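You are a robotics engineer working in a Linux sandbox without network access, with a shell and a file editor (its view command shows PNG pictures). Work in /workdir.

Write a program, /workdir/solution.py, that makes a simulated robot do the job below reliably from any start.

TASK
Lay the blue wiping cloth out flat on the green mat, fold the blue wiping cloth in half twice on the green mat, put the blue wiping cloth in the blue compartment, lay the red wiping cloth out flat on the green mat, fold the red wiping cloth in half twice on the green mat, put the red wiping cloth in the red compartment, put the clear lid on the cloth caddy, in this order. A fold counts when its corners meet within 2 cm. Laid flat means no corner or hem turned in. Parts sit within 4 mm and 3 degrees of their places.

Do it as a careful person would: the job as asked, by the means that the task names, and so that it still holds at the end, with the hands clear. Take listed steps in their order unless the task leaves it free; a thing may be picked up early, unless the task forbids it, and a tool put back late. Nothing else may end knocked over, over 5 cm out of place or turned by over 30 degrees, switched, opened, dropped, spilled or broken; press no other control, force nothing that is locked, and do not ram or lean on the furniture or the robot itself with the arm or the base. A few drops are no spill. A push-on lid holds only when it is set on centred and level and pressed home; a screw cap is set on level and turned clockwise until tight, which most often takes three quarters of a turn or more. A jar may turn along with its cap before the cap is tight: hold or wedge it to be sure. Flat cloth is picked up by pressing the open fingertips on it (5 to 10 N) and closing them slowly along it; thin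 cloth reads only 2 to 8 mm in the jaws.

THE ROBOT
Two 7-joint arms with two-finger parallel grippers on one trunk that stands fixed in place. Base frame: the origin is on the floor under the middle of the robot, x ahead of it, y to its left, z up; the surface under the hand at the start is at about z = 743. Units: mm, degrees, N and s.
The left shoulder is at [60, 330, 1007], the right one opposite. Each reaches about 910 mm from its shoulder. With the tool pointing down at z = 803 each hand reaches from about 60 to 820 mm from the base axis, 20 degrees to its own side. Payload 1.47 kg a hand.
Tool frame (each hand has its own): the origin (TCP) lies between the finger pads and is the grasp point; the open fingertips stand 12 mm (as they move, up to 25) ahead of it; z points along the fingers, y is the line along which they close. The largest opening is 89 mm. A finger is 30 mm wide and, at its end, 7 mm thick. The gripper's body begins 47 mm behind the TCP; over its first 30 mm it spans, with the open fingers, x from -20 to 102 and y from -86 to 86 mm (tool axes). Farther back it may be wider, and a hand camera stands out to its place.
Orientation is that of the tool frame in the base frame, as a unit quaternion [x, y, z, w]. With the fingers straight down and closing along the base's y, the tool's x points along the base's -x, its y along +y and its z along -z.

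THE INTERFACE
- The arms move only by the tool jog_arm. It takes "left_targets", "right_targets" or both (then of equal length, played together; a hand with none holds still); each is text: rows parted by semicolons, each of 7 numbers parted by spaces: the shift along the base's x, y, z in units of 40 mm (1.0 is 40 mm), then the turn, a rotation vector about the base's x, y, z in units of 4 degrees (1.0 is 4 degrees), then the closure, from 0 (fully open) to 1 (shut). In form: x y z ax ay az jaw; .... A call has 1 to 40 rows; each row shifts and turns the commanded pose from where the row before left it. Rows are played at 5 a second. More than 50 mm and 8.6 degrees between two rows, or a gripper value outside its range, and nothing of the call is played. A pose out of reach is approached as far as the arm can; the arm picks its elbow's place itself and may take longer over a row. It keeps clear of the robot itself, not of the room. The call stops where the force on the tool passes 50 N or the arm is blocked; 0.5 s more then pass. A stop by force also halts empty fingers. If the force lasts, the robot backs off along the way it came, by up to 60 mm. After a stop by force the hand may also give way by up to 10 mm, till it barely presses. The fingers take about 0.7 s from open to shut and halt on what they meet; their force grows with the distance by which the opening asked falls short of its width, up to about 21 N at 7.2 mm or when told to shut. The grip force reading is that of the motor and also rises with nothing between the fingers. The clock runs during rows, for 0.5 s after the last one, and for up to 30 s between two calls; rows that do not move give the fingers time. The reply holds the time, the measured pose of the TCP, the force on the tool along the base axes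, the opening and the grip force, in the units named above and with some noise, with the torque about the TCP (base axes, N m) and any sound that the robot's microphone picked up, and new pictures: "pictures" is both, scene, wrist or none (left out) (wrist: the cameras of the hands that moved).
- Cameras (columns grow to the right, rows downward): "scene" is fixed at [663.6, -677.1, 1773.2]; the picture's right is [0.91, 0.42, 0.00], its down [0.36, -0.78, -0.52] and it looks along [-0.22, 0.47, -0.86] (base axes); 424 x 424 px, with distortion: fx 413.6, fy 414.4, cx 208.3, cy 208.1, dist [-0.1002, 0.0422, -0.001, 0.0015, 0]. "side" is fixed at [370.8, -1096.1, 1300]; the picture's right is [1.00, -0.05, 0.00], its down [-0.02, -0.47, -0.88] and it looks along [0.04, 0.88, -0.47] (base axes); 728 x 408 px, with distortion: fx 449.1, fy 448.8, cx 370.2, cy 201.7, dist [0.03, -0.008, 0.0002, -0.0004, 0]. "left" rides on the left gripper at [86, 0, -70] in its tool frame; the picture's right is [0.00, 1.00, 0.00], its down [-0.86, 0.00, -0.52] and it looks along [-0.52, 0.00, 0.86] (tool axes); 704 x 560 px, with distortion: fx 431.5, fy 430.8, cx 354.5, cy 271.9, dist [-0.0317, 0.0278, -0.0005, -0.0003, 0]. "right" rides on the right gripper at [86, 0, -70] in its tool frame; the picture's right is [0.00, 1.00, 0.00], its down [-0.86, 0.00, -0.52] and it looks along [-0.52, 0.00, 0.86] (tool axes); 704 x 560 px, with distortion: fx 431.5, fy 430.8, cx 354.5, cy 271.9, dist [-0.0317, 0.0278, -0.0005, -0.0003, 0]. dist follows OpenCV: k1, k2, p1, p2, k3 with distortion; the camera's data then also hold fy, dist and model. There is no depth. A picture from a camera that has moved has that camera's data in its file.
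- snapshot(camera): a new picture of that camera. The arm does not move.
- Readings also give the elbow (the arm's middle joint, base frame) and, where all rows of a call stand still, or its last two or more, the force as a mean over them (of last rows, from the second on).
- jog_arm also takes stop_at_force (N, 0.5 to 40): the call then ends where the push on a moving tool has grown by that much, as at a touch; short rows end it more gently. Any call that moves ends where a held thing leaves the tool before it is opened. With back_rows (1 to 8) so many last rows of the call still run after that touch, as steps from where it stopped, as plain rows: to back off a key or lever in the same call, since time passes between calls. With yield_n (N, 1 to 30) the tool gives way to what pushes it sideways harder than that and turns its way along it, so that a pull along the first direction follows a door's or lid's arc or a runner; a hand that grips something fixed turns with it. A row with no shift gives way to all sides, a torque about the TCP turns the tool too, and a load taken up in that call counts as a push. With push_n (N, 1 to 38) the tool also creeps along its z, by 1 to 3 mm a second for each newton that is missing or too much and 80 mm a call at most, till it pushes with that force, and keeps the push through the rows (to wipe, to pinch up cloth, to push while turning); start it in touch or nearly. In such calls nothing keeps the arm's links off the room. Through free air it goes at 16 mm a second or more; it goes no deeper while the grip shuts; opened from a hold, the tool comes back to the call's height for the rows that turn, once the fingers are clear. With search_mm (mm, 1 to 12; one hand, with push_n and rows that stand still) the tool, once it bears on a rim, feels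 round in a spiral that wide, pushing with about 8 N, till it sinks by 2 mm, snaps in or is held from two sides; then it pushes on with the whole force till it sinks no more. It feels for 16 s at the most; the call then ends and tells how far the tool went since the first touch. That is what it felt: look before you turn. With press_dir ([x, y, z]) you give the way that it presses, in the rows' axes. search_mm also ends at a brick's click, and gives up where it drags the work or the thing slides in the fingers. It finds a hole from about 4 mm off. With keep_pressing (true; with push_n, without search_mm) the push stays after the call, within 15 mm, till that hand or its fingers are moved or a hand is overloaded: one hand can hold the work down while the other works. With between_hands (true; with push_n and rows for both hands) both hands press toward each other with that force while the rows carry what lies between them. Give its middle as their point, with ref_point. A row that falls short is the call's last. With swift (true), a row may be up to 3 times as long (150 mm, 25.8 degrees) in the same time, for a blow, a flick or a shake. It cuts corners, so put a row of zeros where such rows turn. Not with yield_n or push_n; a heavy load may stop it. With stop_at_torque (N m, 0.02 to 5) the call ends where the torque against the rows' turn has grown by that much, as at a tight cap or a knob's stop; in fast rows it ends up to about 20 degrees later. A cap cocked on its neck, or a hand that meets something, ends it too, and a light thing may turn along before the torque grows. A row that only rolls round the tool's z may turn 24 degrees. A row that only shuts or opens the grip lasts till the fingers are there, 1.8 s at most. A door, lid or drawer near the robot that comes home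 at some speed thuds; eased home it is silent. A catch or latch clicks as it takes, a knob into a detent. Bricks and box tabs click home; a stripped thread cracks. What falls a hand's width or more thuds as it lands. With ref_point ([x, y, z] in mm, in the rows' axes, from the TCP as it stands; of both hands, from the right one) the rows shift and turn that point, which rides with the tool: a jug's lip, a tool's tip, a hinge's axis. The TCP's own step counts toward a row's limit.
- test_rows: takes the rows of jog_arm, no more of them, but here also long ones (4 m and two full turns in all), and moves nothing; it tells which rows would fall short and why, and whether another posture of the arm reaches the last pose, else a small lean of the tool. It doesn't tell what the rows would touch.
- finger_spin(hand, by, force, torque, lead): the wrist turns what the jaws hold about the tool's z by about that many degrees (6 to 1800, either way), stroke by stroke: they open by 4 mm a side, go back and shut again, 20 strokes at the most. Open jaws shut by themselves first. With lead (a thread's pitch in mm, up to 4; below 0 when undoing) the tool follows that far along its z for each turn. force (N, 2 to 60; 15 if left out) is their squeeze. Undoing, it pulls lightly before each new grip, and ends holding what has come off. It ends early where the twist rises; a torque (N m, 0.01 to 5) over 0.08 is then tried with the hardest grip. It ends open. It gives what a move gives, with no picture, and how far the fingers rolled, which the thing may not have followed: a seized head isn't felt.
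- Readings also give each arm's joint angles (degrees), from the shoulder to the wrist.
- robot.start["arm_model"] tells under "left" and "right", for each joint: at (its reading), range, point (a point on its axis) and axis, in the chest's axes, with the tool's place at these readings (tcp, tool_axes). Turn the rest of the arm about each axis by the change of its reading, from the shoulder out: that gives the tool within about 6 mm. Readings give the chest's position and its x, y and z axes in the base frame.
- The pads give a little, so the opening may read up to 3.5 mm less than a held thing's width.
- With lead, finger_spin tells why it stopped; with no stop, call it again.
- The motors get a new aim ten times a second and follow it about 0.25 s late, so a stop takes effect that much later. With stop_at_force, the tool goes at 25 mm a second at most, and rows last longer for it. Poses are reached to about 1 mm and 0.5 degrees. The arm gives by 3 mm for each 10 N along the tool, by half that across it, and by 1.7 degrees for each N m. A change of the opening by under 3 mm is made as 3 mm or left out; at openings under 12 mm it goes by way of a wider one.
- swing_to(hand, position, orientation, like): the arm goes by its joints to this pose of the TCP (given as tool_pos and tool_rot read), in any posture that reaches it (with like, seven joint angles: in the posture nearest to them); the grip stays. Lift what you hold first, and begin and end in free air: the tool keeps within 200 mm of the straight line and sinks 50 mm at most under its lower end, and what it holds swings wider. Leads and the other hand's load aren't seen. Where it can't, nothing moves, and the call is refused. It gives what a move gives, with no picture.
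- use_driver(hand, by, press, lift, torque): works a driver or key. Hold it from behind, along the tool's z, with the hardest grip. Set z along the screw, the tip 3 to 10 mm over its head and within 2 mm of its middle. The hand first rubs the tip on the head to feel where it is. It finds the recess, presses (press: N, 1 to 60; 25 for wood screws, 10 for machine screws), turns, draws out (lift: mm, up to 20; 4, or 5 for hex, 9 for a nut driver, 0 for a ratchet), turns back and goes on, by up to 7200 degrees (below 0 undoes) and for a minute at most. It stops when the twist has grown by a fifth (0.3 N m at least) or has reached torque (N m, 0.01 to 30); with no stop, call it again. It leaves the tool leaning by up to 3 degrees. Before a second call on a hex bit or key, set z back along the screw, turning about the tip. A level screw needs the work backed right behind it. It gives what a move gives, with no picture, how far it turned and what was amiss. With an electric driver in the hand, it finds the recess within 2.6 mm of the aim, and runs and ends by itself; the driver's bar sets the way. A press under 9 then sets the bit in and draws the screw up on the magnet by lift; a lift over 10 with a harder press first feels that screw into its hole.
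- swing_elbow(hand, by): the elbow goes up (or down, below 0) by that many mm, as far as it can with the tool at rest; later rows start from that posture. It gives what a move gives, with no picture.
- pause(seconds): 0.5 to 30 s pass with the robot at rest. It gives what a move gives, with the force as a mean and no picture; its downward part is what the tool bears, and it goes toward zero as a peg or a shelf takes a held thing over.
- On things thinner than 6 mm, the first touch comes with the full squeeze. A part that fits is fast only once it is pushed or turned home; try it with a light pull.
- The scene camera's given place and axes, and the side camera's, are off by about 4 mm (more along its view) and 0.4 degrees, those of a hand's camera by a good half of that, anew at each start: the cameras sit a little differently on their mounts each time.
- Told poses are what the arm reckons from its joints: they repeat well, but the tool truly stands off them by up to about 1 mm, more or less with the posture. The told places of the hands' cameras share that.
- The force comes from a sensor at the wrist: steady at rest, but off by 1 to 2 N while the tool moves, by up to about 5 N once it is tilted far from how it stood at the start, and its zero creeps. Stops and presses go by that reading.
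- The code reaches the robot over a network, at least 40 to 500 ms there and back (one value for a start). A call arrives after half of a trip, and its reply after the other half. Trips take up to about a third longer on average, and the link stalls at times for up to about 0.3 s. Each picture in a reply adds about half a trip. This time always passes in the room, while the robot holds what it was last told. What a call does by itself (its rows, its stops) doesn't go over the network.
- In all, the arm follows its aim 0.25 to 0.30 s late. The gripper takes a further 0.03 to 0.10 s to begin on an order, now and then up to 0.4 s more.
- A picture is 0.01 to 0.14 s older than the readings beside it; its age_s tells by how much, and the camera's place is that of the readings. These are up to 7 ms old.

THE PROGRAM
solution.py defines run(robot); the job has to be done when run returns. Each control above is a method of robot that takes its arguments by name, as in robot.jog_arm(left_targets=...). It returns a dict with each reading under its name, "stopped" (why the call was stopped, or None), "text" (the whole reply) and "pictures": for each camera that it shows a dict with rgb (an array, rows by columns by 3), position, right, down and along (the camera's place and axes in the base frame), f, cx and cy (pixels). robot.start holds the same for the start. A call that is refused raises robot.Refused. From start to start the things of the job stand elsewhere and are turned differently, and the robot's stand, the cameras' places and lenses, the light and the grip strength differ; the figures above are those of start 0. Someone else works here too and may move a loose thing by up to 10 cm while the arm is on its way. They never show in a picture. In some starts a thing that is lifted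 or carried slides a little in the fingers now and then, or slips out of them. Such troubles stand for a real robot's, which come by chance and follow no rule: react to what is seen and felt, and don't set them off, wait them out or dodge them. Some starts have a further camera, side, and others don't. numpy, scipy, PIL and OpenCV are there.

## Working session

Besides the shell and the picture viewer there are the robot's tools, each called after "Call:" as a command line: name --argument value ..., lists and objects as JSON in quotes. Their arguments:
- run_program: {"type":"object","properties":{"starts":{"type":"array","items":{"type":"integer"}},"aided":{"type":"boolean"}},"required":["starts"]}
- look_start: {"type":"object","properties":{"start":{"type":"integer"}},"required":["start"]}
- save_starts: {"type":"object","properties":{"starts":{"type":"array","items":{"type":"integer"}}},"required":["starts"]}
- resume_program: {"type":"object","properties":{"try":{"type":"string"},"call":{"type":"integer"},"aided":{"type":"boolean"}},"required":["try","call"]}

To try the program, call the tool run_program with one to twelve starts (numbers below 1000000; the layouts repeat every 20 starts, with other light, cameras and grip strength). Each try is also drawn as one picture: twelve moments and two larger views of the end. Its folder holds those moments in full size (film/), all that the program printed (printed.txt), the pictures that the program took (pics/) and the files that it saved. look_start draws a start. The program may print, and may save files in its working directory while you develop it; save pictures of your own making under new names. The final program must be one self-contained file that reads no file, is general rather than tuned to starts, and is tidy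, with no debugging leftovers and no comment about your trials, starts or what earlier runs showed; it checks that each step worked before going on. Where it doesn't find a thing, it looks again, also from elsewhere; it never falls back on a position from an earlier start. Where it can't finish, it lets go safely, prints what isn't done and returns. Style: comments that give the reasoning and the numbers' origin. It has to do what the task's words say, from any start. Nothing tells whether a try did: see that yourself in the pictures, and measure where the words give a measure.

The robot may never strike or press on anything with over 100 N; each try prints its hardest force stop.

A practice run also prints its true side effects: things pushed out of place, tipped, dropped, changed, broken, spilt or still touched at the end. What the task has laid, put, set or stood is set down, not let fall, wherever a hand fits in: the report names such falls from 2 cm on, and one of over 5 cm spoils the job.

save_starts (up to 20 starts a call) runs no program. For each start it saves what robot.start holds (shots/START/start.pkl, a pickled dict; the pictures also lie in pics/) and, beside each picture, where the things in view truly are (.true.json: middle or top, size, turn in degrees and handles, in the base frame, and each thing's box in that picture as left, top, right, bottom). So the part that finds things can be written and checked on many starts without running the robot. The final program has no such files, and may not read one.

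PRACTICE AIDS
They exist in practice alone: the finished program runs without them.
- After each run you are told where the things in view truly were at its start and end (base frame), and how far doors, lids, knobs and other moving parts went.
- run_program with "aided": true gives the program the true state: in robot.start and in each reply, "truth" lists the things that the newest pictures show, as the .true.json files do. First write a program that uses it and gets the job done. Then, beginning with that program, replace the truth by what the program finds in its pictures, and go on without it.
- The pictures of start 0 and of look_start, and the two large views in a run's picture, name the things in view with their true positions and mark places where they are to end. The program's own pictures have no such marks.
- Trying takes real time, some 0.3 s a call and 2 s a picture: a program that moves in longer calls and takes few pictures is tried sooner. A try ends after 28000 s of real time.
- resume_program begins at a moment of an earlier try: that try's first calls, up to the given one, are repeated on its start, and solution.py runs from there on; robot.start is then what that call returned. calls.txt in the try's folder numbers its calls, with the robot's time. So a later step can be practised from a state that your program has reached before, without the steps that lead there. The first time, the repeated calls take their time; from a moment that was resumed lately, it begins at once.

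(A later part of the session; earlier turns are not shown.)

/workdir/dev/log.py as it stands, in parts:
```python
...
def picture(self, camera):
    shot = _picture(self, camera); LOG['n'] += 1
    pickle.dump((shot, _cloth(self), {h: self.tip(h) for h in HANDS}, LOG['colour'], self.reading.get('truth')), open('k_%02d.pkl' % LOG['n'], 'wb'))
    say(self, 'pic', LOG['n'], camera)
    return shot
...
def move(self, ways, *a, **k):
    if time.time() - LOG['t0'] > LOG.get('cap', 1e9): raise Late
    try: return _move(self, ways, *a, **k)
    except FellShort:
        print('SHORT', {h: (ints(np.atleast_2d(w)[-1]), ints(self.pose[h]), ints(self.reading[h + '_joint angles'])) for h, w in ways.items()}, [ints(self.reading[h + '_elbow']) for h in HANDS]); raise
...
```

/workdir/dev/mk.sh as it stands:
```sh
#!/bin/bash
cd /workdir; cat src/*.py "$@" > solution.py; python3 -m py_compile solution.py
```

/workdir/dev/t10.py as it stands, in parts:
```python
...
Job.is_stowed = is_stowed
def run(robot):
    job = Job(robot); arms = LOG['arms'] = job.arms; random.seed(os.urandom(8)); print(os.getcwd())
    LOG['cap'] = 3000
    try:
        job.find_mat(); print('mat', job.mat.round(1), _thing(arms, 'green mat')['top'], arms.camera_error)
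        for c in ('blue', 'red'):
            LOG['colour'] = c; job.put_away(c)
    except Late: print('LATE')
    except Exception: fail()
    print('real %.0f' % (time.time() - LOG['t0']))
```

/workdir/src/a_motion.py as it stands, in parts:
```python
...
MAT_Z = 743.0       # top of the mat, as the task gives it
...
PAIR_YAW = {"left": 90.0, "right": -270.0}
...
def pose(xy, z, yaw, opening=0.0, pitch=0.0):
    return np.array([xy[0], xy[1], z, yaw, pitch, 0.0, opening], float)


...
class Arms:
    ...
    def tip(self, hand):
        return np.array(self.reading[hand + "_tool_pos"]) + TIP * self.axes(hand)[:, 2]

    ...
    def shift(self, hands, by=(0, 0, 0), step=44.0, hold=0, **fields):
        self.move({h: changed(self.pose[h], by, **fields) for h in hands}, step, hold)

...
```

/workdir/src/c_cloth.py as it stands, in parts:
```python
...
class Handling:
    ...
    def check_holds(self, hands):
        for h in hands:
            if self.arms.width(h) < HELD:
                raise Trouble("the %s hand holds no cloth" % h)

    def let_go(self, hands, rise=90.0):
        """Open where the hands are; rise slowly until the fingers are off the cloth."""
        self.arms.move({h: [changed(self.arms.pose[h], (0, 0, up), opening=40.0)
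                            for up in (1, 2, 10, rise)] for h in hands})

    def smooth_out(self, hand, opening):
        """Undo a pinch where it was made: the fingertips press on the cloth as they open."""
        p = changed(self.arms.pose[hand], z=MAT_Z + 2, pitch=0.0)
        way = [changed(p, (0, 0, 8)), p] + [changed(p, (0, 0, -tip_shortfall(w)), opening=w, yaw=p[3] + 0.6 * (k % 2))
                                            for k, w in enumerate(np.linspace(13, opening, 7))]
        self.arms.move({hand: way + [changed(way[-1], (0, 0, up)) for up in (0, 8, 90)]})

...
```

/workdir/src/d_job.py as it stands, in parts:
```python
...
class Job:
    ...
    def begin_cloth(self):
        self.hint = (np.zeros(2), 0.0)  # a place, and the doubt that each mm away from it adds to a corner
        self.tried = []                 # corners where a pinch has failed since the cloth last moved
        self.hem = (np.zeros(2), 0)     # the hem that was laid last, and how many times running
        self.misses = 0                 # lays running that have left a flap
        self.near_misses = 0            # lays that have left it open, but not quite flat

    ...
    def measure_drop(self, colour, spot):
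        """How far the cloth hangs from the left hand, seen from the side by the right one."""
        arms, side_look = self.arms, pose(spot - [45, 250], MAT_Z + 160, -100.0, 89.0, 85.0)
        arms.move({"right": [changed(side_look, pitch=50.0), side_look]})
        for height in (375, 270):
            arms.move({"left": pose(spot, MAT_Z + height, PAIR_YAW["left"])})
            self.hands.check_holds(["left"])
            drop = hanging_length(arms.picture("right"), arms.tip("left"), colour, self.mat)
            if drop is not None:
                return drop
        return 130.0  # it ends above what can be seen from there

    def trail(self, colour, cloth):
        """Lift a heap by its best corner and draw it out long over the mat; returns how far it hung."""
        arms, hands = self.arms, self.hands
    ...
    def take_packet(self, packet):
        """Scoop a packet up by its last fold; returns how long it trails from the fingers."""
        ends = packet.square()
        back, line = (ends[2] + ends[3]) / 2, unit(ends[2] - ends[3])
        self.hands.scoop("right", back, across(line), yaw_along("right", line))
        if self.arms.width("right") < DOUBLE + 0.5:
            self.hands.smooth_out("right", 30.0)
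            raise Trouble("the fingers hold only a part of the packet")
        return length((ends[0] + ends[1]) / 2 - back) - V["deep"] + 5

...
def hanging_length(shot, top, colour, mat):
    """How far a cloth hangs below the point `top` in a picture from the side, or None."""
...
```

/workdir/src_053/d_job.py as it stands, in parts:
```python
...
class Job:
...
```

```bash
cd /workdir; python3 - <<'E'
def sub(f,a,b,n=1):
    s=open(f).read(); assert s.count(a)>=1,(f,a); assert n!=1 or s.count(a)==1,(f,a,s.count(a)); open(f,'w').write(s.replace(a,b))
D='/workdir/src/d_job.py'
sub(D,'''        for height in (375, 270):
            arms.move({"left": pose(spot, MAT_Z + height, PAIR_YAW["left"])})
            self.hands.check_holds(["left"])
            drop = hanging_length(arms.picture("right"), arms.tip("left"), colour, self.mat)
            if drop is not None:
                return drop
        return 130.0  # it ends above what can be seen from there
''','''        self.hands.check_holds(["left"])
        drop = hanging_length(arms.picture("right"), arms.tip("left"), colour, self.mat)
        if drop is None:
            # A short one ends above the background that it can be told from.
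            arms.shift(["left"], (0, 0, -105), hold=1)
            drop = hanging_length(arms.picture("right"), arms.tip("left"), colour, self.mat)
        return drop or 130.0
''')
sub(D,'''            self.hands.smooth_out("right", 30.0)
''','''            self.arms.shift(["right"], (0, 0, 5), roll=0.0)
            self.hands.let_go(["right"])
''')
E
export DEV="dev/log.py dev/t10.py"; rm -f /tmp/dry/log.txt
grep -n "pic" runs/053_start1/log.txt | head -12 | cut -c1-100
python3 dev/dry.py "
globals()['hanging_length']=lambda *a: 280.
job.unfurl('blue',cloth)" runs/028_start0/k_04.pkl runs/028_start17/k_04.pkl runs/053_start1/k_06.pkl runs/053_start12/k_06.pkl runs/053_start16/k_06.pkl
python3 dev/dry.py "
try: job.carry_in(cloth, job.mat+[-90,-300], np.array([1.,0]))
except Trouble as t: job.recover()" runs/028_start17/k_11.pkl; cut -c1-120 /tmp/dry/log.txt | tail -60
```

```text
3:  4s pic 1 right 426,430,-2 394,341,-2 334,267,-2 490,344,0 0.27
4:  8s pic 2 right 426,430,-2 394,341,-2 334,267,-2 490,344,0 0.27
5: 12s pic 3 left 426,430,-2 394,341,-2 334,267,-2 490,344,0 0.27
8: 14s pic 4 left 426,430,-2 394,341,-2 334,267,-2 490,344,0 0.27
13: 28s pic 5 right 545,54,60 478,65,145 476,116,378 445,108,192 0.15
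16: 39s pic 6 right 468,75,2 418,234,-1 386,402,12 425,255,-2 0.39
21: 64s pic 7 left 546,-158,5 413,18,1 550,218,1 391,13,2 0.44
26: 87s pic 8 right 388,-97,1 625,-75,1 634,194,1 366,161,1 0.88
33:112s pic 9 right 327,-103,2 593,-96,1 596,174,1 329,163,1 0.95
41:137s pic 10 right 332,-104,2 599,-97,1 601,174,1 336,163,1 0.96
49:163s pic 11 right 337,-99,2 605,-95,1 608,176,1 347,169,1 0.93
57:189s pic 12 right 337,-96,1 607,-100,1 619,173,1 350,173,1 0.96
runs/028_start0/k_04.pkl ok 31s
uns/028_start17/k_04.pkl ok 31s
runs/053_start1/k_06.pkl ok 97s
uns/053_start12/k_06.pkl ok 69s
uns/053_start16/k_06.pkl ok 75s
uns/028_start17/k_11.pkl ok 20s
     pinch l [350, 376] y92 w2.0 F [(3.9997012295750456, 1.8)]
 22s pic 8 right 468,75,2 418,234,-1 386,402,12 425,255,-2 0.39
 25s    hang l(398,-114,312)w2.0 468,75,2 418,234,-1 386,402,12 425,255,-2 0.39
 30s    laid l(398,328,8)w2.0 468,75,2 418,234,-1 386,402,12 425,255,-2 0.39
 33s pic 9 right 468,75,2 418,234,-1 386,402,12 425,255,-2 0.39
     pinch r [433, 114] y-281 w2.0 F [(4.002211076944163, 1.8)]
span 270
 47s    hang l(190,175,210)w2.0 r(190,-94,210)w2.0 468,75,2 418,234,-1 386,402,12 425,255,-2 0.39
 52s    laid l(544,175,7)w2.0 r(544,-94,7)w2.0 468,75,2 418,234,-1 386,402,12 425,255,-2 0.39
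 55s pic 10 left 468,75,2 418,234,-1 386,402,12 425,255,-2 0.39
     pinch l [350, 376] y92 w2.0 F [(3.9996941123383816, 1.8)]
span 510
 66s    hang l(763,295,210)w2.0 r(763,-214,209)w2.0 468,75,2 418,234,-1 386,402,12 425,255,-2 0.39
 71s    laid l(408,295,7)w2.0 r(408,-214,6)w2.0 468,75,2 418,234,-1 386,402,12 425,255,-2 0.39
 77s pic 11 right 468,75,2 418,234,-1 386,402,12 425,255,-2 0.39
     pinch r [433, 114] y-281 w2.0 F [(4.005869928039029, 1.8)]
span 270
 91s    hang l(190,175,210)w2.0 r(190,-94,209)w2.0 468,75,2 418,234,-1 386,402,12 425,255,-2 0.39
 96s    laid l(544,175,7)w2.0 r(544,-94,6)w2.0 468,75,2 418,234,-1 386,402,12 425,255,-2 0.39
 99s pic 12 left 468,75,2 418,234,-1 386,402,12 425,255,-2 0.39
  4s pic 13 right 338,403,27 308,294,2 290,120,1 409,235,1 0.41
  4s >> unfurl 338,403,27 308,294,2 290,120,1 409,235,1 0.41
     pinch l [331, 150] y90 w2.0 F [(4.003274126820901, 1.8)]
 20s pic 14 right 338,403,27 308,294,2 290,120,1 409,235,1 0.41
 23s    hang l(349,-15,312)w2.0 338,403,27 308,294,2 290,120,1 409,235,1 0.41
 29s    laid l(349,428,8)w2.0 338,403,27 308,294,2 290,120,1 409,235,1 0.41
 32s pic 15 right 338,403,27 308,294,2 290,120,1 409,235,1 0.41
     pinch r [331, 150] y-270 w2.0 F [(4.0022091392309065, 1.8)]
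span 279
 43s    hang l(185,276,210)w2.0 r(184,-2,209)w2.0 338,403,27 308,294,2 290,120,1 409,235,1 0.41
 47s    laid l(539,276,6)w2.0 r(539,-2,6)w2.0 338,403,27 308,294,2 290,120,1 409,235,1 0.41
 51s pic 16 left 338,403,27 308,294,2 290,120,1 409,235,1 0.41
     pinch l [320, 160] y181 w2.0 F [(3.999644475178146, 1.8)]
span 273
 62s    hang l(713,273,210)w2.0 r(713,0,209)w2.0 338,403,27 308,294,2 290,120,1 409,235,1 0.41
 67s    laid l(359,273,6)w2.0 r(359,0,6)w2.0 338,403,27 308,294,2 290,120,1 409,235,1 0.41
 72s pic 17 right 338,403,27 308,294,2 290,120,1 409,235,1 0.41
  4s pic 18 right 518,182,144 458,75,60 557,123,163 493,157,359 0.16
  4s >> unfurl 518,182,144 458,75,60 557,123,163 493,157,359 0.16
     pinch l [482, 206] y105 w2.0 F [(3.9960331327647785, 1.8)]
 21s pic 19 right 518,182,144 458,75,60 557,123,163 493,157,359 0.16
 23s    hang l(399,-65,312)w2.0 518,182,144 458,75,60 557,123,163 493,157,359 0.16
 29s    laid l(399,378,8)w2.0 518,182,144 458,75,60 557,123,163 493,157,359 0.16
 32s pic 20 right 518,182,144 458,75,60 557,123,163 493,157,359 0.16
     pinch r [482, 206] y-255 w2.0 F [(4.005860890215858, 1.8)]
span 270
 46s    hang l(190,221,210)w2.0 r(190,-47,209)w2.0 518,182,144 458,75,60 557,123,163 493,157,359 0.16
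 51s    laid l(544,221,7)w2.0 r(545,-47,6)w2.0 518,182,144 458,75,60 557,123,163 493,157,359 0.16
 54s pic 21 left 518,182,144 458,75,60 557,123,163 493,157,359 0.16
     pinch l [465, 215] y224 w2.0 F [(3.9912229430090957, 1.8)]
span 275
 68s    hang l(763,224,210)w2.0 r(763,-50,209)w2.0 518,182,144 458,75,60 557,123,163 493,157,359 0.16
 73s    laid l(408,224,7)w2.0 r(409,-50,6)w2.0 518,182,144 458,75,60 557,123,163 493,157,359 0.16
 78s pic 22 right 518,182,144 458,75,60 557,123,163 493,157,359 0.16
clock 11:03:02
  4s pic 1 right 380,142,1 409,170,4 391,145,6 381,131,6 0.28
  4s >> carry_in 380,142,1 409,170,4 391,145,6 381,131,6 0.28
     take deep=42 spress=4 bite=1
     scoop [ 2. -4.] 2.0 [0.        0.        4.4580469]
 20s >> recover 380,142,1 409,170,4 391,145,6 381,131,6 0.28
```

```bash
cd /workdir; python3 - <<'E'
s=open('dev/t10.py').read()
s=s.replace("def run(robot):","_bc = Job.begin_cloth\ndef begin_cloth(self):\n    _bc(self); self.near_misses = 2\nJob.begin_cloth = begin_cloth\ndef run(robot):")
open('dev/t10.py','w').write(s)
E
dev/mk.sh dev/log.py dev/t10.py; DEV="dev/log.py dev/t10.py" python3 dev/dry.py "job.flatten('blue',cloth,0)" runs/026_start0/k_19.pkl
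```

```text
runs/026_start0/k_19.pkl ok 19s
```

Call:
run_program --starts '[2,3,4,5,6,8,10,11,13,14,15,19]' --aided true

```text
start 2: the program ran to its end; ended at 641 s after 271 calls; force stops 0; side effects: wiper red is still touched; picture: runs/055_start2/film.png
truly, at the start (base frame, mm): blue wiping cloth middle [317.0, 279.0, 758.0], its own corners [[283.0, 380.0, 743.0], [291.0, 293.0, 741.0], [276.0, 185.0, 744.0], [418.0, 328.0, 742.0]], 30% lying open; green mat top [439.0, 45.0, 743.0], turned -90.0 degrees; blue compartment top [343.0, -260.0, 744.0], turned -90.0 degrees; red wiping cloth middle [605.0, 362.0, 760.0], its own corners [[525.0, 429.0, 749.0], [582.0, 366.0, 741.0], [586.0, 322.0, 747.0], [673.0, 443.0, 741.0]], 28% lying open; red compartment top [524.0, -260.0, 744.0], turned -90.0 degrees; clear lid middle [533.0, -492.0, 758.0], turned -95.0 degrees; cloth caddy middle [434.0, -260.0, 765.0], turned -90.0 degrees
truly, at the end (base frame, mm): blue wiping cloth middle [356.0, -235.0, 754.0], its own corners [[361.0, -193.0, 805.0], [291.0, -191.0, 747.0], [263.0, -189.0, 747.0], [354.0, -172.0, 805.0]], 29% lying open; green mat top [439.0, 45.0, 743.0], turned -90.0 degrees; blue compartment top [343.0, -260.0, 744.0], turned -90.0 degrees; red wiping cloth middle [430.0, 114.0, 987.0], its own corners [[404.0, 60.0, 936.0], [439.0, 185.0, 833.0], [418.0, 127.0, 894.0], [444.0, 45.0, 1093.0]], 17% lying open; red compartment top [524.0, -260.0, 744.0], turned -90.0 degrees; clear lid middle [533.0, -492.0, 758.0], turned -95.0 degrees; cloth caddy middle [434.0, -260.0, 765.0], turned -90.0 degrees

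start 3: the program ran to its end; ended at 618 s after 247 calls; force stops 0; side effects: none; picture: runs/055_start3/film.png
truly, at the start (base frame, mm): blue wiping cloth middle [280.0, 179.0, 758.0], its own corners [[286.0, 290.0, 741.0], [258.0, 182.0, 741.0], [214.0, 115.0, 741.0], [388.0, 184.0, 743.0]], 30% lying open; green mat top [439.0, -55.0, 743.0], turned -90.0 degrees; blue compartment top [343.0, -360.0, 744.0], turned -90.0 degrees; red wiping cloth middle [579.0, 225.0, 759.0], its own corners [[477.0, 246.0, 757.0], [551.0, 223.0, 741.0], [566.0, 167.0, 746.0], [604.0, 341.0, 741.0]], 32% lying open; red compartment top [524.0, -360.0, 744.0], turned -90.0 degrees; clear lid middle [418.0, -594.0, 758.0], turned -91.0 degrees; cloth caddy middle [434.0, -360.0, 765.0], turned -90.0 degrees
truly, at the end (base frame, mm): blue wiping cloth middle [454.0, -63.0, 755.0], its own corners [[391.0, 10.0, 744.0], [420.0, 14.0, 751.0], [425.0, 2.0, 753.0], [412.0, -40.0, 744.0]], 24% lying open; green mat top [439.0, -55.0, 743.0], turned -90.0 degrees; blue compartment top [343.0, -360.0, 744.0], turned -90.0 degrees; red wiping cloth middle [579.0, 225.0, 759.0], its own corners [[477.0, 246.0, 757.0], [551.0, 223.0, 741.0], [566.0, 167.0, 746.0], [604.0, 341.0, 741.0]], 32% lying open; red compartment top [524.0, -360.0, 744.0], turned -90.0 degrees; clear lid middle [418.0, -594.0, 758.0], turned -91.0 degrees; cloth caddy middle [434.0, -360.0, 765.0], turned -90.0 degrees

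start 4: the program ran to its end; ended at 584 s after 251 calls; force stops 0; side effects: wiper blue is still touched; picture: runs/055_start4/film.png
truly, at the start (base frame, mm): blue wiping cloth middle [440.0, 383.0, 759.0], its own corners [[444.0, 487.0, 741.0], [427.0, 390.0, 741.0], [369.0, 328.0, 743.0], [533.0, 374.0, 741.0]], 27% lying open; green mat top [539.0, 145.0, 743.0], turned -90.0 degrees; blue compartment top [443.0, -160.0, 744.0], turned -90.0 degrees; red wiping cloth middle [751.0, 495.0, 757.0], its own corners [[664.0, 463.0, 755.0], [734.0, 455.0, 741.0], [844.0, 410.0, 741.0], [742.0, 634.0, 741.0]], 35% lying open; red compartment top [624.0, -160.0, 744.0], turned -90.0 degrees; clear lid middle [584.0, -417.0, 758.0], turned -86.0 degrees; cloth caddy middle [534.0, -160.0, 765.0], turned -90.0 degrees
truly, at the end (base frame, mm): blue wiping cloth middle [241.0, 133.0, 935.0], its own corners [[216.0, 225.0, 947.0], [223.0, 91.0, 924.0], [245.0, -45.0, 897.0], [244.0, 114.0, 867.0]], 17% lying open; green mat top [539.0, 145.0, 743.0], turned -90.0 degrees; blue compartment top [443.0, -160.0, 744.0], turned -90.0 degrees; red wiping cloth middle [751.0, 495.0, 757.0], its own corners [[664.0, 463.0, 755.0], [734.0, 455.0, 741.0], [844.0, 410.0, 741.0], [742.0, 634.0, 741.0]], 35% lying open; red compartment top [624.0, -160.0, 744.0], turned -90.0 degrees; clear lid middle [584.0, -417.0, 758.0], turned -86.0 degrees; cloth caddy middle [534.0, -160.0, 765.0], turned -90.0 degrees

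start 5: the program ran to its end; ended at 573 s after 228 calls; force stops 0; side effects: wiper blue is still touched; picture: runs/055_start5/film.png
truly, at the start (base frame, mm): blue wiping cloth middle [346.0, 195.0, 759.0], its own corners [[327.0, 291.0, 742.0], [310.0, 200.0, 741.0], [291.0, 136.0, 754.0], [440.0, 225.0, 741.0]], 27% lying open; green mat top [439.0, -55.0, 743.0], turned -90.0 degrees; blue compartment top [343.0, -360.0, 744.0], turned -90.0 degrees; red wiping cloth middle [567.0, 252.0, 757.0], its own corners [[482.0, 272.0, 756.0], [549.0, 259.0, 741.0], [542.0, 180.0, 754.0], [548.0, 350.0, 741.0]], 28% lying open; red compartment top [524.0, -360.0, 744.0], turned -90.0 degrees; clear lid middle [407.0, -617.0, 758.0], turned -91.0 degrees; cloth caddy middle [434.0, -360.0, 765.0], turned -90.0 degrees
truly, at the end (base frame, mm): blue wiping cloth middle [399.0, 8.0, 752.0], its own corners [[325.0, -153.0, 744.0], [326.0, 72.0, 761.0], [494.0, 146.0, 741.0], [388.0, 11.0, 744.0]], 42% lying open; green mat top [439.0, -55.0, 743.0], turned -90.0 degrees; blue compartment top [343.0, -360.0, 744.0], turned -90.0 degrees; red wiping cloth middle [567.0, 252.0, 757.0], its own corners [[482.0, 272.0, 756.0], [549.0, 259.0, 741.0], [542.0, 180.0, 754.0], [548.0, 350.0, 741.0]], 28% lying open; red compartment top [524.0, -360.0, 744.0], turned -90.0 degrees; clear lid middle [407.0, -617.0, 758.0], turned -91.0 degrees; cloth caddy middle [434.0, -360.0, 765.0], turned -90.0 degrees

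start 6: the program ran to its end; ended at 625 s after 240 calls; force stops 0; side effects: wiper blue is still touched; picture: runs/055_start6/film.png
truly, at the start (base frame, mm): blue wiping cloth middle [380.0, 222.0, 761.0], its own corners [[375.0, 323.0, 742.0], [357.0, 235.0, 741.0], [310.0, 164.0, 744.0], [489.0, 216.0, 741.0]], 28% lying open; green mat top [489.0, -5.0, 743.0], turned -90.0 degrees; blue compartment top [393.0, -310.0, 744.0], turned -90.0 degrees; red wiping cloth middle [665.0, 290.0, 759.0], its own corners [[588.0, 335.0, 760.0], [605.0, 293.0, 741.0], [630.0, 219.0, 745.0], [706.0, 367.0, 741.0]], 24% lying open; red compartment top [574.0, -310.0, 744.0], turned -90.0 degrees; clear lid middle [481.0, -561.0, 758.0], turned -88.0 degrees; cloth caddy middle [484.0, -310.0, 765.0], turned -90.0 degrees
truly, at the end (base frame, mm): blue wiping cloth middle [461.0, -8.0, 751.0], its own corners [[411.0, 125.0, 744.0], [413.0, -140.0, 744.0], [405.0, -133.0, 747.0], [427.0, 115.0, 746.0]], 43% lying open; green mat top [489.0, -5.0, 743.0], turned -90.0 degrees; blue compartment top [393.0, -310.0, 744.0], turned -90.0 degrees; red wiping cloth middle [665.0, 290.0, 759.0], its own corners [[588.0, 335.0, 760.0], [605.0, 293.0, 741.0], [630.0, 219.0, 745.0], [706.0, 367.0, 741.0]], 24% lying open; red compartment top [574.0, -310.0, 744.0], turned -90.0 degrees; clear lid middle [481.0, -561.0, 758.0], turned -88.0 degrees; cloth caddy middle [484.0, -310.0, 765.0], turned -90.0 degrees

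start 8: the program ran to its end; ended at 561 s after 219 calls; force stops 0; side effects: wiper blue is still touched; picture: runs/055_start8/film.png
truly, at the start (base frame, mm): blue wiping cloth middle [274.0, 417.0, 759.0], its own corners [[286.0, 525.0, 741.0], [253.0, 416.0, 741.0], [206.0, 345.0, 741.0], [368.0, 432.0, 745.0]], 29% lying open; green mat top [439.0, 95.0, 743.0], turned -90.0 degrees; blue compartment top [343.0, -210.0, 744.0], turned -90.0 degrees; red wiping cloth middle [597.0, 417.0, 758.0], its own corners [[507.0, 458.0, 748.0], [578.0, 415.0, 741.0], [562.0, 361.0, 757.0], [634.0, 527.0, 741.0]], 28% lying open; red compartment top [524.0, -210.0, 744.0], turned -90.0 degrees; clear lid middle [416.0, -436.0, 758.0], turned -85.0 degrees; cloth caddy middle [434.0, -210.0, 765.0], turned -90.0 degrees
truly, at the end (base frame, mm): blue wiping cloth middle [339.0, 320.0, 749.0], its own corners [[421.0, 362.0, 741.0], [322.0, 382.0, 762.0], [348.0, 219.0, 745.0], [259.0, 170.0, 744.0]], 39% lying open; green mat top [439.0, 95.0, 743.0], turned -90.0 degrees; blue compartment top [343.0, -210.0, 744.0], turned -90.0 degrees; red wiping cloth middle [597.0, 417.0, 758.0], its own corners [[507.0, 458.0, 748.0], [578.0, 415.0, 741.0], [562.0, 361.0, 757.0], [634.0, 527.0, 741.0]], 28% lying open; red compartment top [524.0, -210.0, 744.0], turned -90.0 degrees; clear lid middle [416.0, -436.0, 758.0], turned -85.0 degrees

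start 10: the program ran to its end; ended at 630 s after 256 calls; force stops 0; side effects: wiper red is still touched; picture: runs/055_start10/film.png
truly, at the start (base frame, mm): blue wiping cloth middle [311.0, 320.0, 757.0], its own corners [[320.0, 428.0, 741.0], [300.0, 332.0, 741.0], [241.0, 261.0, 759.0], [418.0, 326.0, 743.0]], 30% lying open; green mat top [439.0, 45.0, 743.0], turned -90.0 degrees; blue compartment top [343.0, -260.0, 744.0], turned -90.0 degrees; red wiping cloth middle [644.0, 337.0, 759.0], its own corners [[559.0, 356.0, 755.0], [622.0, 344.0, 741.0], [608.0, 284.0, 764.0], [675.0, 451.0, 741.0]], 29% lying open; red compartment top [524.0, -260.0, 744.0], turned -90.0 degrees; clear lid middle [430.0, -496.0, 758.0], turned -82.0 degrees; cloth caddy middle [434.0, -260.0, 765.0], turned -90.0 degrees
truly, at the end (base frame, mm): blue wiping cloth middle [346.0, -269.0, 750.0], its own corners [[281.0, -210.0, 752.0], [290.0, -193.0, 745.0], [292.0, -188.0, 756.0], [287.0, -207.0, 752.0]], 26% lying open; green mat top [439.0, 45.0, 743.0], turned -90.0 degrees; blue compartment top [343.0, -260.0, 744.0], turned -90.0 degrees; red wiping cloth middle [354.0, 220.0, 752.0], its own corners [[349.0, 116.0, 755.0], [411.0, 135.0, 746.0], [325.0, 228.0, 760.0], [296.0, 266.0, 753.0]], 33% lying open; red compartment top [524.0, -260.0, 744.0], turned -90.0 degrees; clear lid middle [430.0, -496.0, 758.0], turned -82.0 degrees; cloth caddy middle [434.0, -260.0, 765.0], turned -90.0 degrees

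start 11: the program ran to its end; ended at 613 s after 231 calls; force stops 0; side effects: wiper blue is still touched; picture: runs/055_start11/film.png
truly, at the start (base frame, mm): blue wiping cloth middle [379.0, 371.0, 758.0], its own corners [[341.0, 481.0, 747.0], [337.0, 370.0, 741.0], [363.0, 247.0, 741.0], [463.0, 410.0, 743.0]], 30% lying open; green mat top [439.0, 45.0, 743.0], turned -90.0 degrees; blue compartment top [343.0, -260.0, 744.0], turned -90.0 degrees; red wiping cloth middle [605.0, 366.0, 761.0], its own corners [[526.0, 390.0, 753.0], [572.0, 359.0, 741.0], [576.0, 305.0, 756.0], [637.0, 462.0, 741.0]], 24% lying open; red compartment top [524.0, -260.0, 744.0], turned -90.0 degrees; clear lid middle [423.0, -494.0, 758.0], turned -99.0 degrees; cloth caddy middle [434.0, -260.0, 765.0], turned -90.0 degrees
truly, at the end (base frame, mm): blue wiping cloth middle [296.0, 39.0, 833.0], its own corners [[279.0, 173.0, 779.0], [298.0, 172.0, 769.0], [297.0, -99.0, 768.0], [284.0, -92.0, 777.0]], 13% lying open; green mat top [439.0, 45.0, 743.0], turned -90.0 degrees; blue compartment top [343.0, -260.0, 744.0], turned -90.0 degrees; red wiping cloth middle [605.0, 366.0, 761.0], its own corners [[526.0, 390.0, 753.0], [572.0, 359.0, 741.0], [576.0, 305.0, 756.0], [637.0, 462.0, 741.0]], 24% lying open; red compartment top [524.0, -260.0, 744.0], turned -90.0 degrees; clear lid middle [423.0, -494.0, 758.0], turned -99.0 degrees; cloth caddy middle [434.0, -260.0, 765.0], turned -90.0 degrees

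start 13: the program ran to its end; ended at 572 s after 223 calls; force stops 0; side effects: wiper blue is still touched; picture: runs/055_start13/film.png
truly, at the start (base frame, mm): blue wiping cloth middle [333.0, 325.0, 760.0], its own corners [[310.0, 419.0, 741.0], [305.0, 341.0, 741.0], [290.0, 253.0, 752.0], [418.0, 352.0, 741.0]], 27% lying open; green mat top [439.0, 45.0, 743.0], turned -90.0 degrees; blue compartment top [343.0, -260.0, 744.0], turned -90.0 degrees; red wiping cloth middle [623.0, 329.0, 759.0], its own corners [[552.0, 368.0, 750.0], [603.0, 338.0, 741.0], [581.0, 277.0, 758.0], [660.0, 434.0, 741.0]], 29% lying open; red compartment top [524.0, -260.0, 744.0], turned -90.0 degrees; clear lid middle [474.0, -488.0, 758.0], turned -97.0 degrees; cloth caddy middle [434.0, -260.0, 765.0], turned -90.0 degrees
truly, at the end (base frame, mm): blue wiping cloth middle [399.0, 67.0, 752.0], its own corners [[465.0, 154.0, 746.0], [550.0, -21.0, 744.0], [333.0, -67.0, 756.0], [328.0, 144.0, 753.0]], 53% lying open; green mat top [439.0, 45.0, 743.0], turned -90.0 degrees; blue compartment top [343.0, -260.0, 744.0], turned -90.0 degrees; red wiping cloth middle [623.0, 329.0, 759.0], its own corners [[552.0, 368.0, 750.0], [603.0, 338.0, 741.0], [581.0, 277.0, 758.0], [660.0, 434.0, 741.0]], 29% lying open; red compartment top [524.0, -260.0, 744.0], turned -90.0 degrees; clear lid middle [474.0, -488.0, 758.0], turned -97.0 degrees; cloth caddy middle [434.0, -260.0, 765.0], turned -90.0 degrees

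start 14: the program ran to its end; ended at 571 s after 243 calls; force stops 0; side effects: wiper blue is still touched; picture: runs/055_start14/film.png
truly, at the start (base frame, mm): blue wiping cloth middle [375.0, 321.0, 758.0], its own corners [[356.0, 419.0, 743.0], [332.0, 329.0, 741.0], [325.0, 242.0, 741.0], [456.0, 350.0, 741.0]], 27% lying open; green mat top [439.0, -5.0, 743.0], turned -90.0 degrees; blue compartment top [343.0, -310.0, 744.0], turned -90.0 degrees; red wiping cloth middle [627.0, 303.0, 760.0], its own corners [[535.0, 335.0, 751.0], [612.0, 301.0, 742.0], [619.0, 247.0, 761.0], [636.0, 404.0, 741.0]], 26% lying open; red compartment top [524.0, -310.0, 744.0], turned -90.0 degrees; clear lid middle [523.0, -559.0, 758.0], turned -83.0 degrees; cloth caddy middle [434.0, -310.0, 765.0], turned -90.0 degrees
truly, at the end (base frame, mm): blue wiping cloth middle [349.0, 172.0, 751.0], its own corners [[376.0, 19.0, 750.0], [361.0, 121.0, 752.0], [340.0, 167.0, 762.0], [261.0, 159.0, 763.0]], 28% lying open; green mat top [439.0, -5.0, 743.0], turned -90.0 degrees; blue compartment top [343.0, -310.0, 744.0], turned -90.0 degrees; red wiping cloth middle [627.0, 303.0, 760.0], its own corners [[535.0, 335.0, 751.0], [612.0, 301.0, 742.0], [619.0, 247.0, 761.0], [636.0, 404.0, 741.0]], 26% lying open; red compartment top [524.0, -310.0, 744.0], turned -90.0 degrees; clear lid middle [523.0, -559.0, 758.0], turned -83.0 degrees; cloth caddy middle [434.0, -310.0, 765.0], turned -90.0 degrees

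start 15: the program ran to its end; ended at 540 s after 222 calls; force stops 0; side effects: wiper blue is still touched; picture: runs/055_start15/film.png
truly, at the start (base frame, mm): blue wiping cloth middle [325.0, 379.0, 758.0], its own corners [[262.0, 475.0, 741.0], [302.0, 383.0, 741.0], [345.0, 272.0, 741.0], [403.0, 447.0, 744.0]], 32% lying open; green mat top [489.0, 95.0, 743.0], turned -90.0 degrees; blue compartment top [394.0, -210.0, 744.0], turned -90.0 degrees; red wiping cloth middle [627.0, 399.0, 760.0], its own corners [[541.0, 434.0, 758.0], [605.0, 409.0, 741.0], [594.0, 339.0, 741.0], [683.0, 490.0, 741.0]], 25% lying open; red compartment top [575.0, -210.0, 744.0], turned -90.0 degrees; clear lid middle [525.0, -470.0, 758.0], turned -90.0 degrees; cloth caddy middle [484.0, -210.0, 765.0], turned -90.0 degrees
truly, at the end (base frame, mm): blue wiping cloth middle [493.0, 88.0, 1042.0], its own corners [[468.0, 195.0, 1109.0], [461.0, 134.0, 1032.0], [491.0, 34.0, 877.0], [458.0, 92.0, 1026.0]], 12% lying open; green mat top [489.0, 95.0, 743.0], turned -90.0 degrees; blue compartment top [394.0, -210.0, 744.0], turned -90.0 degrees; red wiping cloth middle [627.0, 399.0, 760.0], its own corners [[541.0, 434.0, 758.0], [605.0, 409.0, 741.0], [594.0, 339.0, 741.0], [683.0, 490.0, 741.0]], 25% lying open; red compartment top [575.0, -210.0, 744.0], turned -90.0 degrees; clear lid middle [525.0, -470.0, 758.0], turned -90.0 degrees; cloth caddy middle [484.0, -210.0, 765.0], turned -90.0 degrees

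start 19: the program ran to its end; ended at 546 s after 236 calls; force stops 0; side effects: none; picture: runs/055_start19/film.png
truly, at the start (base frame, mm): blue wiping cloth middle [351.0, 221.0, 759.0], its own corners [[334.0, 325.0, 741.0], [318.0, 223.0, 741.0], [297.0, 175.0, 742.0], [459.0, 231.0, 742.0]], 27% lying open; green mat top [489.0, -5.0, 743.0], turned -90.0 degrees; blue compartment top [393.0, -310.0, 744.0], turned -90.0 degrees; red wiping cloth middle [662.0, 308.0, 758.0], its own corners [[592.0, 370.0, 762.0], [645.0, 312.0, 741.0], [617.0, 254.0, 757.0], [711.0, 404.0, 741.0]], 28% lying open; red compartment top [574.0, -310.0, 744.0], turned -90.0 degrees; clear lid middle [492.0, -539.0, 758.0], turned 83.0 degrees; cloth caddy middle [484.0, -310.0, 765.0], turned -90.0 degrees
truly, at the end (base frame, mm): blue wiping cloth middle [400.0, 184.0, 752.0], its own corners [[345.0, 45.0, 744.0], [430.0, 157.0, 760.0], [382.0, 157.0, 763.0], [410.0, 139.0, 773.0]], 24% lying open; green mat top [489.0, -5.0, 743.0], turned -90.0 degrees; blue compartment top [393.0, -310.0, 744.0], turned -90.0 degrees; red wiping cloth middle [662.0, 308.0, 758.0], its own corners [[592.0, 370.0, 762.0], [645.0, 312.0, 741.0], [617.0, 254.0, 757.0], [711.0, 404.0, 741.0]], 28% lying open; red compartment top [574.0, -310.0, 744.0], turned -90.0 degrees; clear lid middle [492.0, -539.0, 758.0], turned 83.0 degrees; cloth caddy middle [484.0, -310.0, 765.0], turned -90.0 degrees
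```

```bash
cd /workdir; for d in runs/055_*; do echo "== $d"; grep -E "^R |>> |span|ridge|scoop|take |Trouble|Error|SHORT|FellShort" $d/log.txt | sed -E 's/ -?[0-9]+,-?[0-9]+,-?[0-9]+//g; s/^ +//' | cut -c1-110 | tr '\n' '|' | sed 's/>> //g; s/|R /\n  R /g'; echo; done | cut -c1-420
```

```text
== runs/055_start10
15s unfurl 0.3|span 252|span 150|95s unfurl 0.55|128s unfurl 0.37|span 215
  R hem back=8 way -1 0.73 -> 0.96 flat|239s fold_first 0.96
  R f1  [[5, -11, -2], [4, -4, -7]]|263s fold_second 0.51|ridge 9 4.5 9.1 [-0.1  0.1  0. ]
  R f2 lean=30 zb=9 up=0 w=58 40 [[-2, -16, -2], [-8, -2, -1], [-2, -4, -1], [12, 22, 5]]|321s square_up 0.27
  R shear sopen=80 sx=8 sy=-16 39 [[-1, -15, -2], [-3, -3, -2], [-8, -2, 0], [12, 21, 4]]|337s carry_in 0.27|take deep=42 spress=7 bite=0|scoop [3.4 0.5] 4.9 [ 0.1 -0.3  4.1]
  R stow 25 [[2, 6, -6], [-6, -10, 1], [0, -8, 1], [4, 12, 5]] [-56, 60] [2, -10]|367s unfurl 0.29|span 233|421s unfurl 0.45|span 270|span 136|raise Trouble("the hands hold the cloth too near together")|<run_path>.Trouble: the hands hold the cloth too near together|521s recover 0.35
  R hem back=8 way 1 0.42 -> 0.35 |570s unfurl 0.35|621s unfurl 0.35|
== runs/055_start11
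16s unfurl 0.3|span 201
  R hem back=8 way 1 0.33 -> 0.51 
  R hem back=8 way 1 0.51 -> 0.68 |144s unfurl 0.68|span 270|span 150|raise Trouble("the hands would touch each other")|<run_path>.Trouble: the hands would touch each other|257s recover 0.58|270s unfurl 0.42|304s unfurl 0.33|338s unfurl 0.33|420s unfurl 0.32|451s unfurl 0.26|486s unfurl 0.32|span 245|span 199
  R hem back=8 way 1 0.86 -> 0.96 flat|599s fold_first 0.96|
== runs/055_start13
16s unfurl 0.27|48s unfurl 0.36|span 270|span 175|148s unfurl 0.46|span 255|span 151|245s unfurl 0.35|286s unfurl 0.22|320s unfurl 0.29|span 248|384s unfurl 0.34|417s unfurl 0.3|451s unfurl 0.41|span 270|
== runs/055_start14
15s unfurl 0.27|45s unfurl 0.34|81s unfurl 0.36|span 251|SHORT {'left': ([442, -45, 759, 93, 0, 0, 36], [430, 3, 894, 91, 11, 0, 36], [32, 3, 6, 124, 11, 47, -58])} [[|SHORT {'left': ([442, -45, 759, 93, 0, 0, 36], [433, -5, 884, 92, 9, 0, 36], [33, 5, 6, 122, 8, 47, -54])} [[1|SHORT {'left': ([433, -5, 950, 92, 9, 0, 36], [433, -5, 887, 92, 9, 0, 36], [33, 5, 6, 122, 8, 47, -54])} [[12|raise FellShort("an arm fell s
== runs/055_start15
18s unfurl 0.32|span 212|82s unfurl 0.37|116s unfurl 0.3|span 238|span 195|193s unfurl 0.46|span 257|span 182|275s unfurl 0.3|span 270|span 157|raise Trouble("the hands would touch each other")|<run_path>.Trouble: the hands would touch each other|340s recover 0.29|347s unfurl 0.33|span 261|406s unfurl 0.39|span 270|468s unfurl 0.34|span 270|527s unfurl 0.32|
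== runs/055_start19
17s unfurl 0.27|span 270|span 176|97s unfurl 0.31|128s unfurl 0.29|span 214|216s unfurl 0.25|248s unfurl 0.26|277s unfurl 0.36|span 270|338s unfurl 0.36|span 259|430s unfurl 0.3|span 264|517s unfurl 0.31|
== runs/055_start2
14s unfurl 0.3|43s unfurl 0.36|73s unfurl 0.45|span 260|span 205
  R hem back=0 way 1 0.8 -> 0.96 flat|170s fold_first 0.96
  R f1  [[-9, -5, -1], [10, 4, -1]]|193s fold_second 0.5|ridge 14 3.6 7.6 [-0.2  0.3 -0.1]
  R f2 lean=30 zb=14 up=12 w=58 31 [[0, 3, -2], [-12, -13, -2], [2, 1, 2], [10, 9, 2]]|235s square_up 0.27
  R shear sopen=0 sx=8 sy=-16 33 [[0, 2, -2], [-13, -14, -2], [3, 2, 2], [10, 10, 2]]|250s carry_in 0.27|take deep=42 spress=4 bite=1|scoop [ 4.1 -0. ] 9.7 [-0.5 -0.6  0.9]
  R stow 114 [[-26, -5, -29], [-54, -3, -29], [44, -7, 29], [37, 14, 29]] [-28, 74] [11, 26]|279s unfurl 0.28|span 254|span 157|SHORT {'left': ([729, 119, 993, 90, 26, 0, 0], [419, 19, 778, 241, 12, 0, 0], [117, 86, -92, 118, 75, 84, 61])|raise FellShort("an arm fell short of its way")|<run_path>.FellShort: an arm fell short of its way|342s recover 0.55|350s unfurl 0.61|span 231|412s unfurl 0.41|444s unfurl 0.3|SHORT
  R hem back=8 way 1 0.44 -> 0.45 |626s unfurl 0.45|
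== runs/055_start3
19s unfurl 0.3|span 254|span 229
  R hem back=0 way 1 0.81 -> 0.99 flat|123s fold_first 0.99
  R f1  [[4, -2, -4], [1, -5, -1]]|148s fold_second 0.51|ridge 14 5.3 2.0 [-0.4 -0.1  0.1]|ridge 6.5 5.3 4.1 [-0.1 -0.3  2.2]
  R f2 lean=10 zb=14 up=0 w=50 77 [[-16, -6, -2], [15, 24, -2], [-21, -42, -1], [21, 22, 4]]|182s unfurl 0.28|span 232|269s unfurl 0.31|span 270|span 212|359s unfurl 0.47|span 270|SHORT {'left': ([439, 20, 998, 90, 31, 0, 89], [437, -50, 864, 90, 3, 0, 89], [-108, -18, 150, 112, 14, 52, -5|span 133|raise Trouble("the hands hold the cloth too near together")|<run_path>.Trouble: the hands hold the cloth too near togeth
  R hem back=8 way 1 0.76 -> 0.96 flat|565s fold_first 0.96
  R f1  [[-3, -2, 0], [-1, -10, -11]]|589s fold_second 0.5|ridge 14 4.1 3.6 [ 0.4 -0.5  0.3]|
== runs/055_start4
15s unfurl 0.27|span 254|92s unfurl 0.34|span 270|182s unfurl 0.36|218s unfurl 0.32|250s unfurl 0.26|raise Trouble("the %s hand holds no cloth" % h)|<run_path>.Trouble: the left hand holds no cloth|264s recover 0.12|272s unfurl 0.24|306s unfurl 0.29|340s unfurl 0.28|402s unfurl 0.35|430s unfurl 0.28|span 242|521s unfurl 0.44|span 254|
== runs/055_start5
26s unfurl 0.27|raise Trouble("the hands would touch each other")|<run_path>.Trouble: the hands would touch each other|68s recover 0.28|raise Trouble("the hands would touch each other")|<run_path>.Trouble: the hands would touch each other|raise Trouble("the hands would touch each other")|<run_path>.Trouble: the hands would touch each other|raise Trouble("the hands would touch each other")|<run_path>.Trouble: the hand
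  R hem back=8 way -1 0.33 -> 0.3 |raise Trouble("the hands would touch each other")|<run_path>.Trouble: the hands would touch each other|467s recover 0.3|raise Trouble("the hands would touch each other")|<run_path>.Trouble: the hands would touch each other|raise Trouble("the hands would touch each other")|<run_path>.Trouble: the hands would touch each other|raise Trouble("the hands would touch each other")|<run_path
== runs/055_start6
17s unfurl 0.28|span 252|span 154|raise Trouble("the hands would touch each other")|<run_path>.Trouble: the hands would touch each other|84s recover 0.46
  R hem back=0 way 1 0.53 -> 0.53 |136s unfurl 0.53|span 270|span 160|223s unfurl 0.43|253s unfurl 0.33|span 270|span 167|raise Trouble("the hands would touch each other")|<run_path>.Trouble: the hands would touch each other|344s recover 0.54|357s unfurl 0.41|389s unfurl 0.35|428s unfurl 0.38|461s unfurl 0.35|span 256|span 171
  R hem back=0 way 1 0.77 -> 0.92 flat|568s fold_first 0.92
  R f1  [[-18, 7, -3], [10, -7, -2]]|595s fold_second 0.49|
== runs/055_start8
17s unfurl 0.29|span 270|span 144|133s unfurl 0.45|220s unfurl 0.39|249s unfurl 0.27|SHORT {'right': ([295, 180, 1028, -150, 31, 0, 89], [306, 70, 1016, -144, 31, 0, 89], [154, 78, -121, 133, 71,|302s unfurl 0.29|span 270|span 175|386s unfurl 0.4|span 270|span 252|span 170
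  R hem back=8 way 1 0.52 -> 0.52 |528s unfurl 0.52|
```

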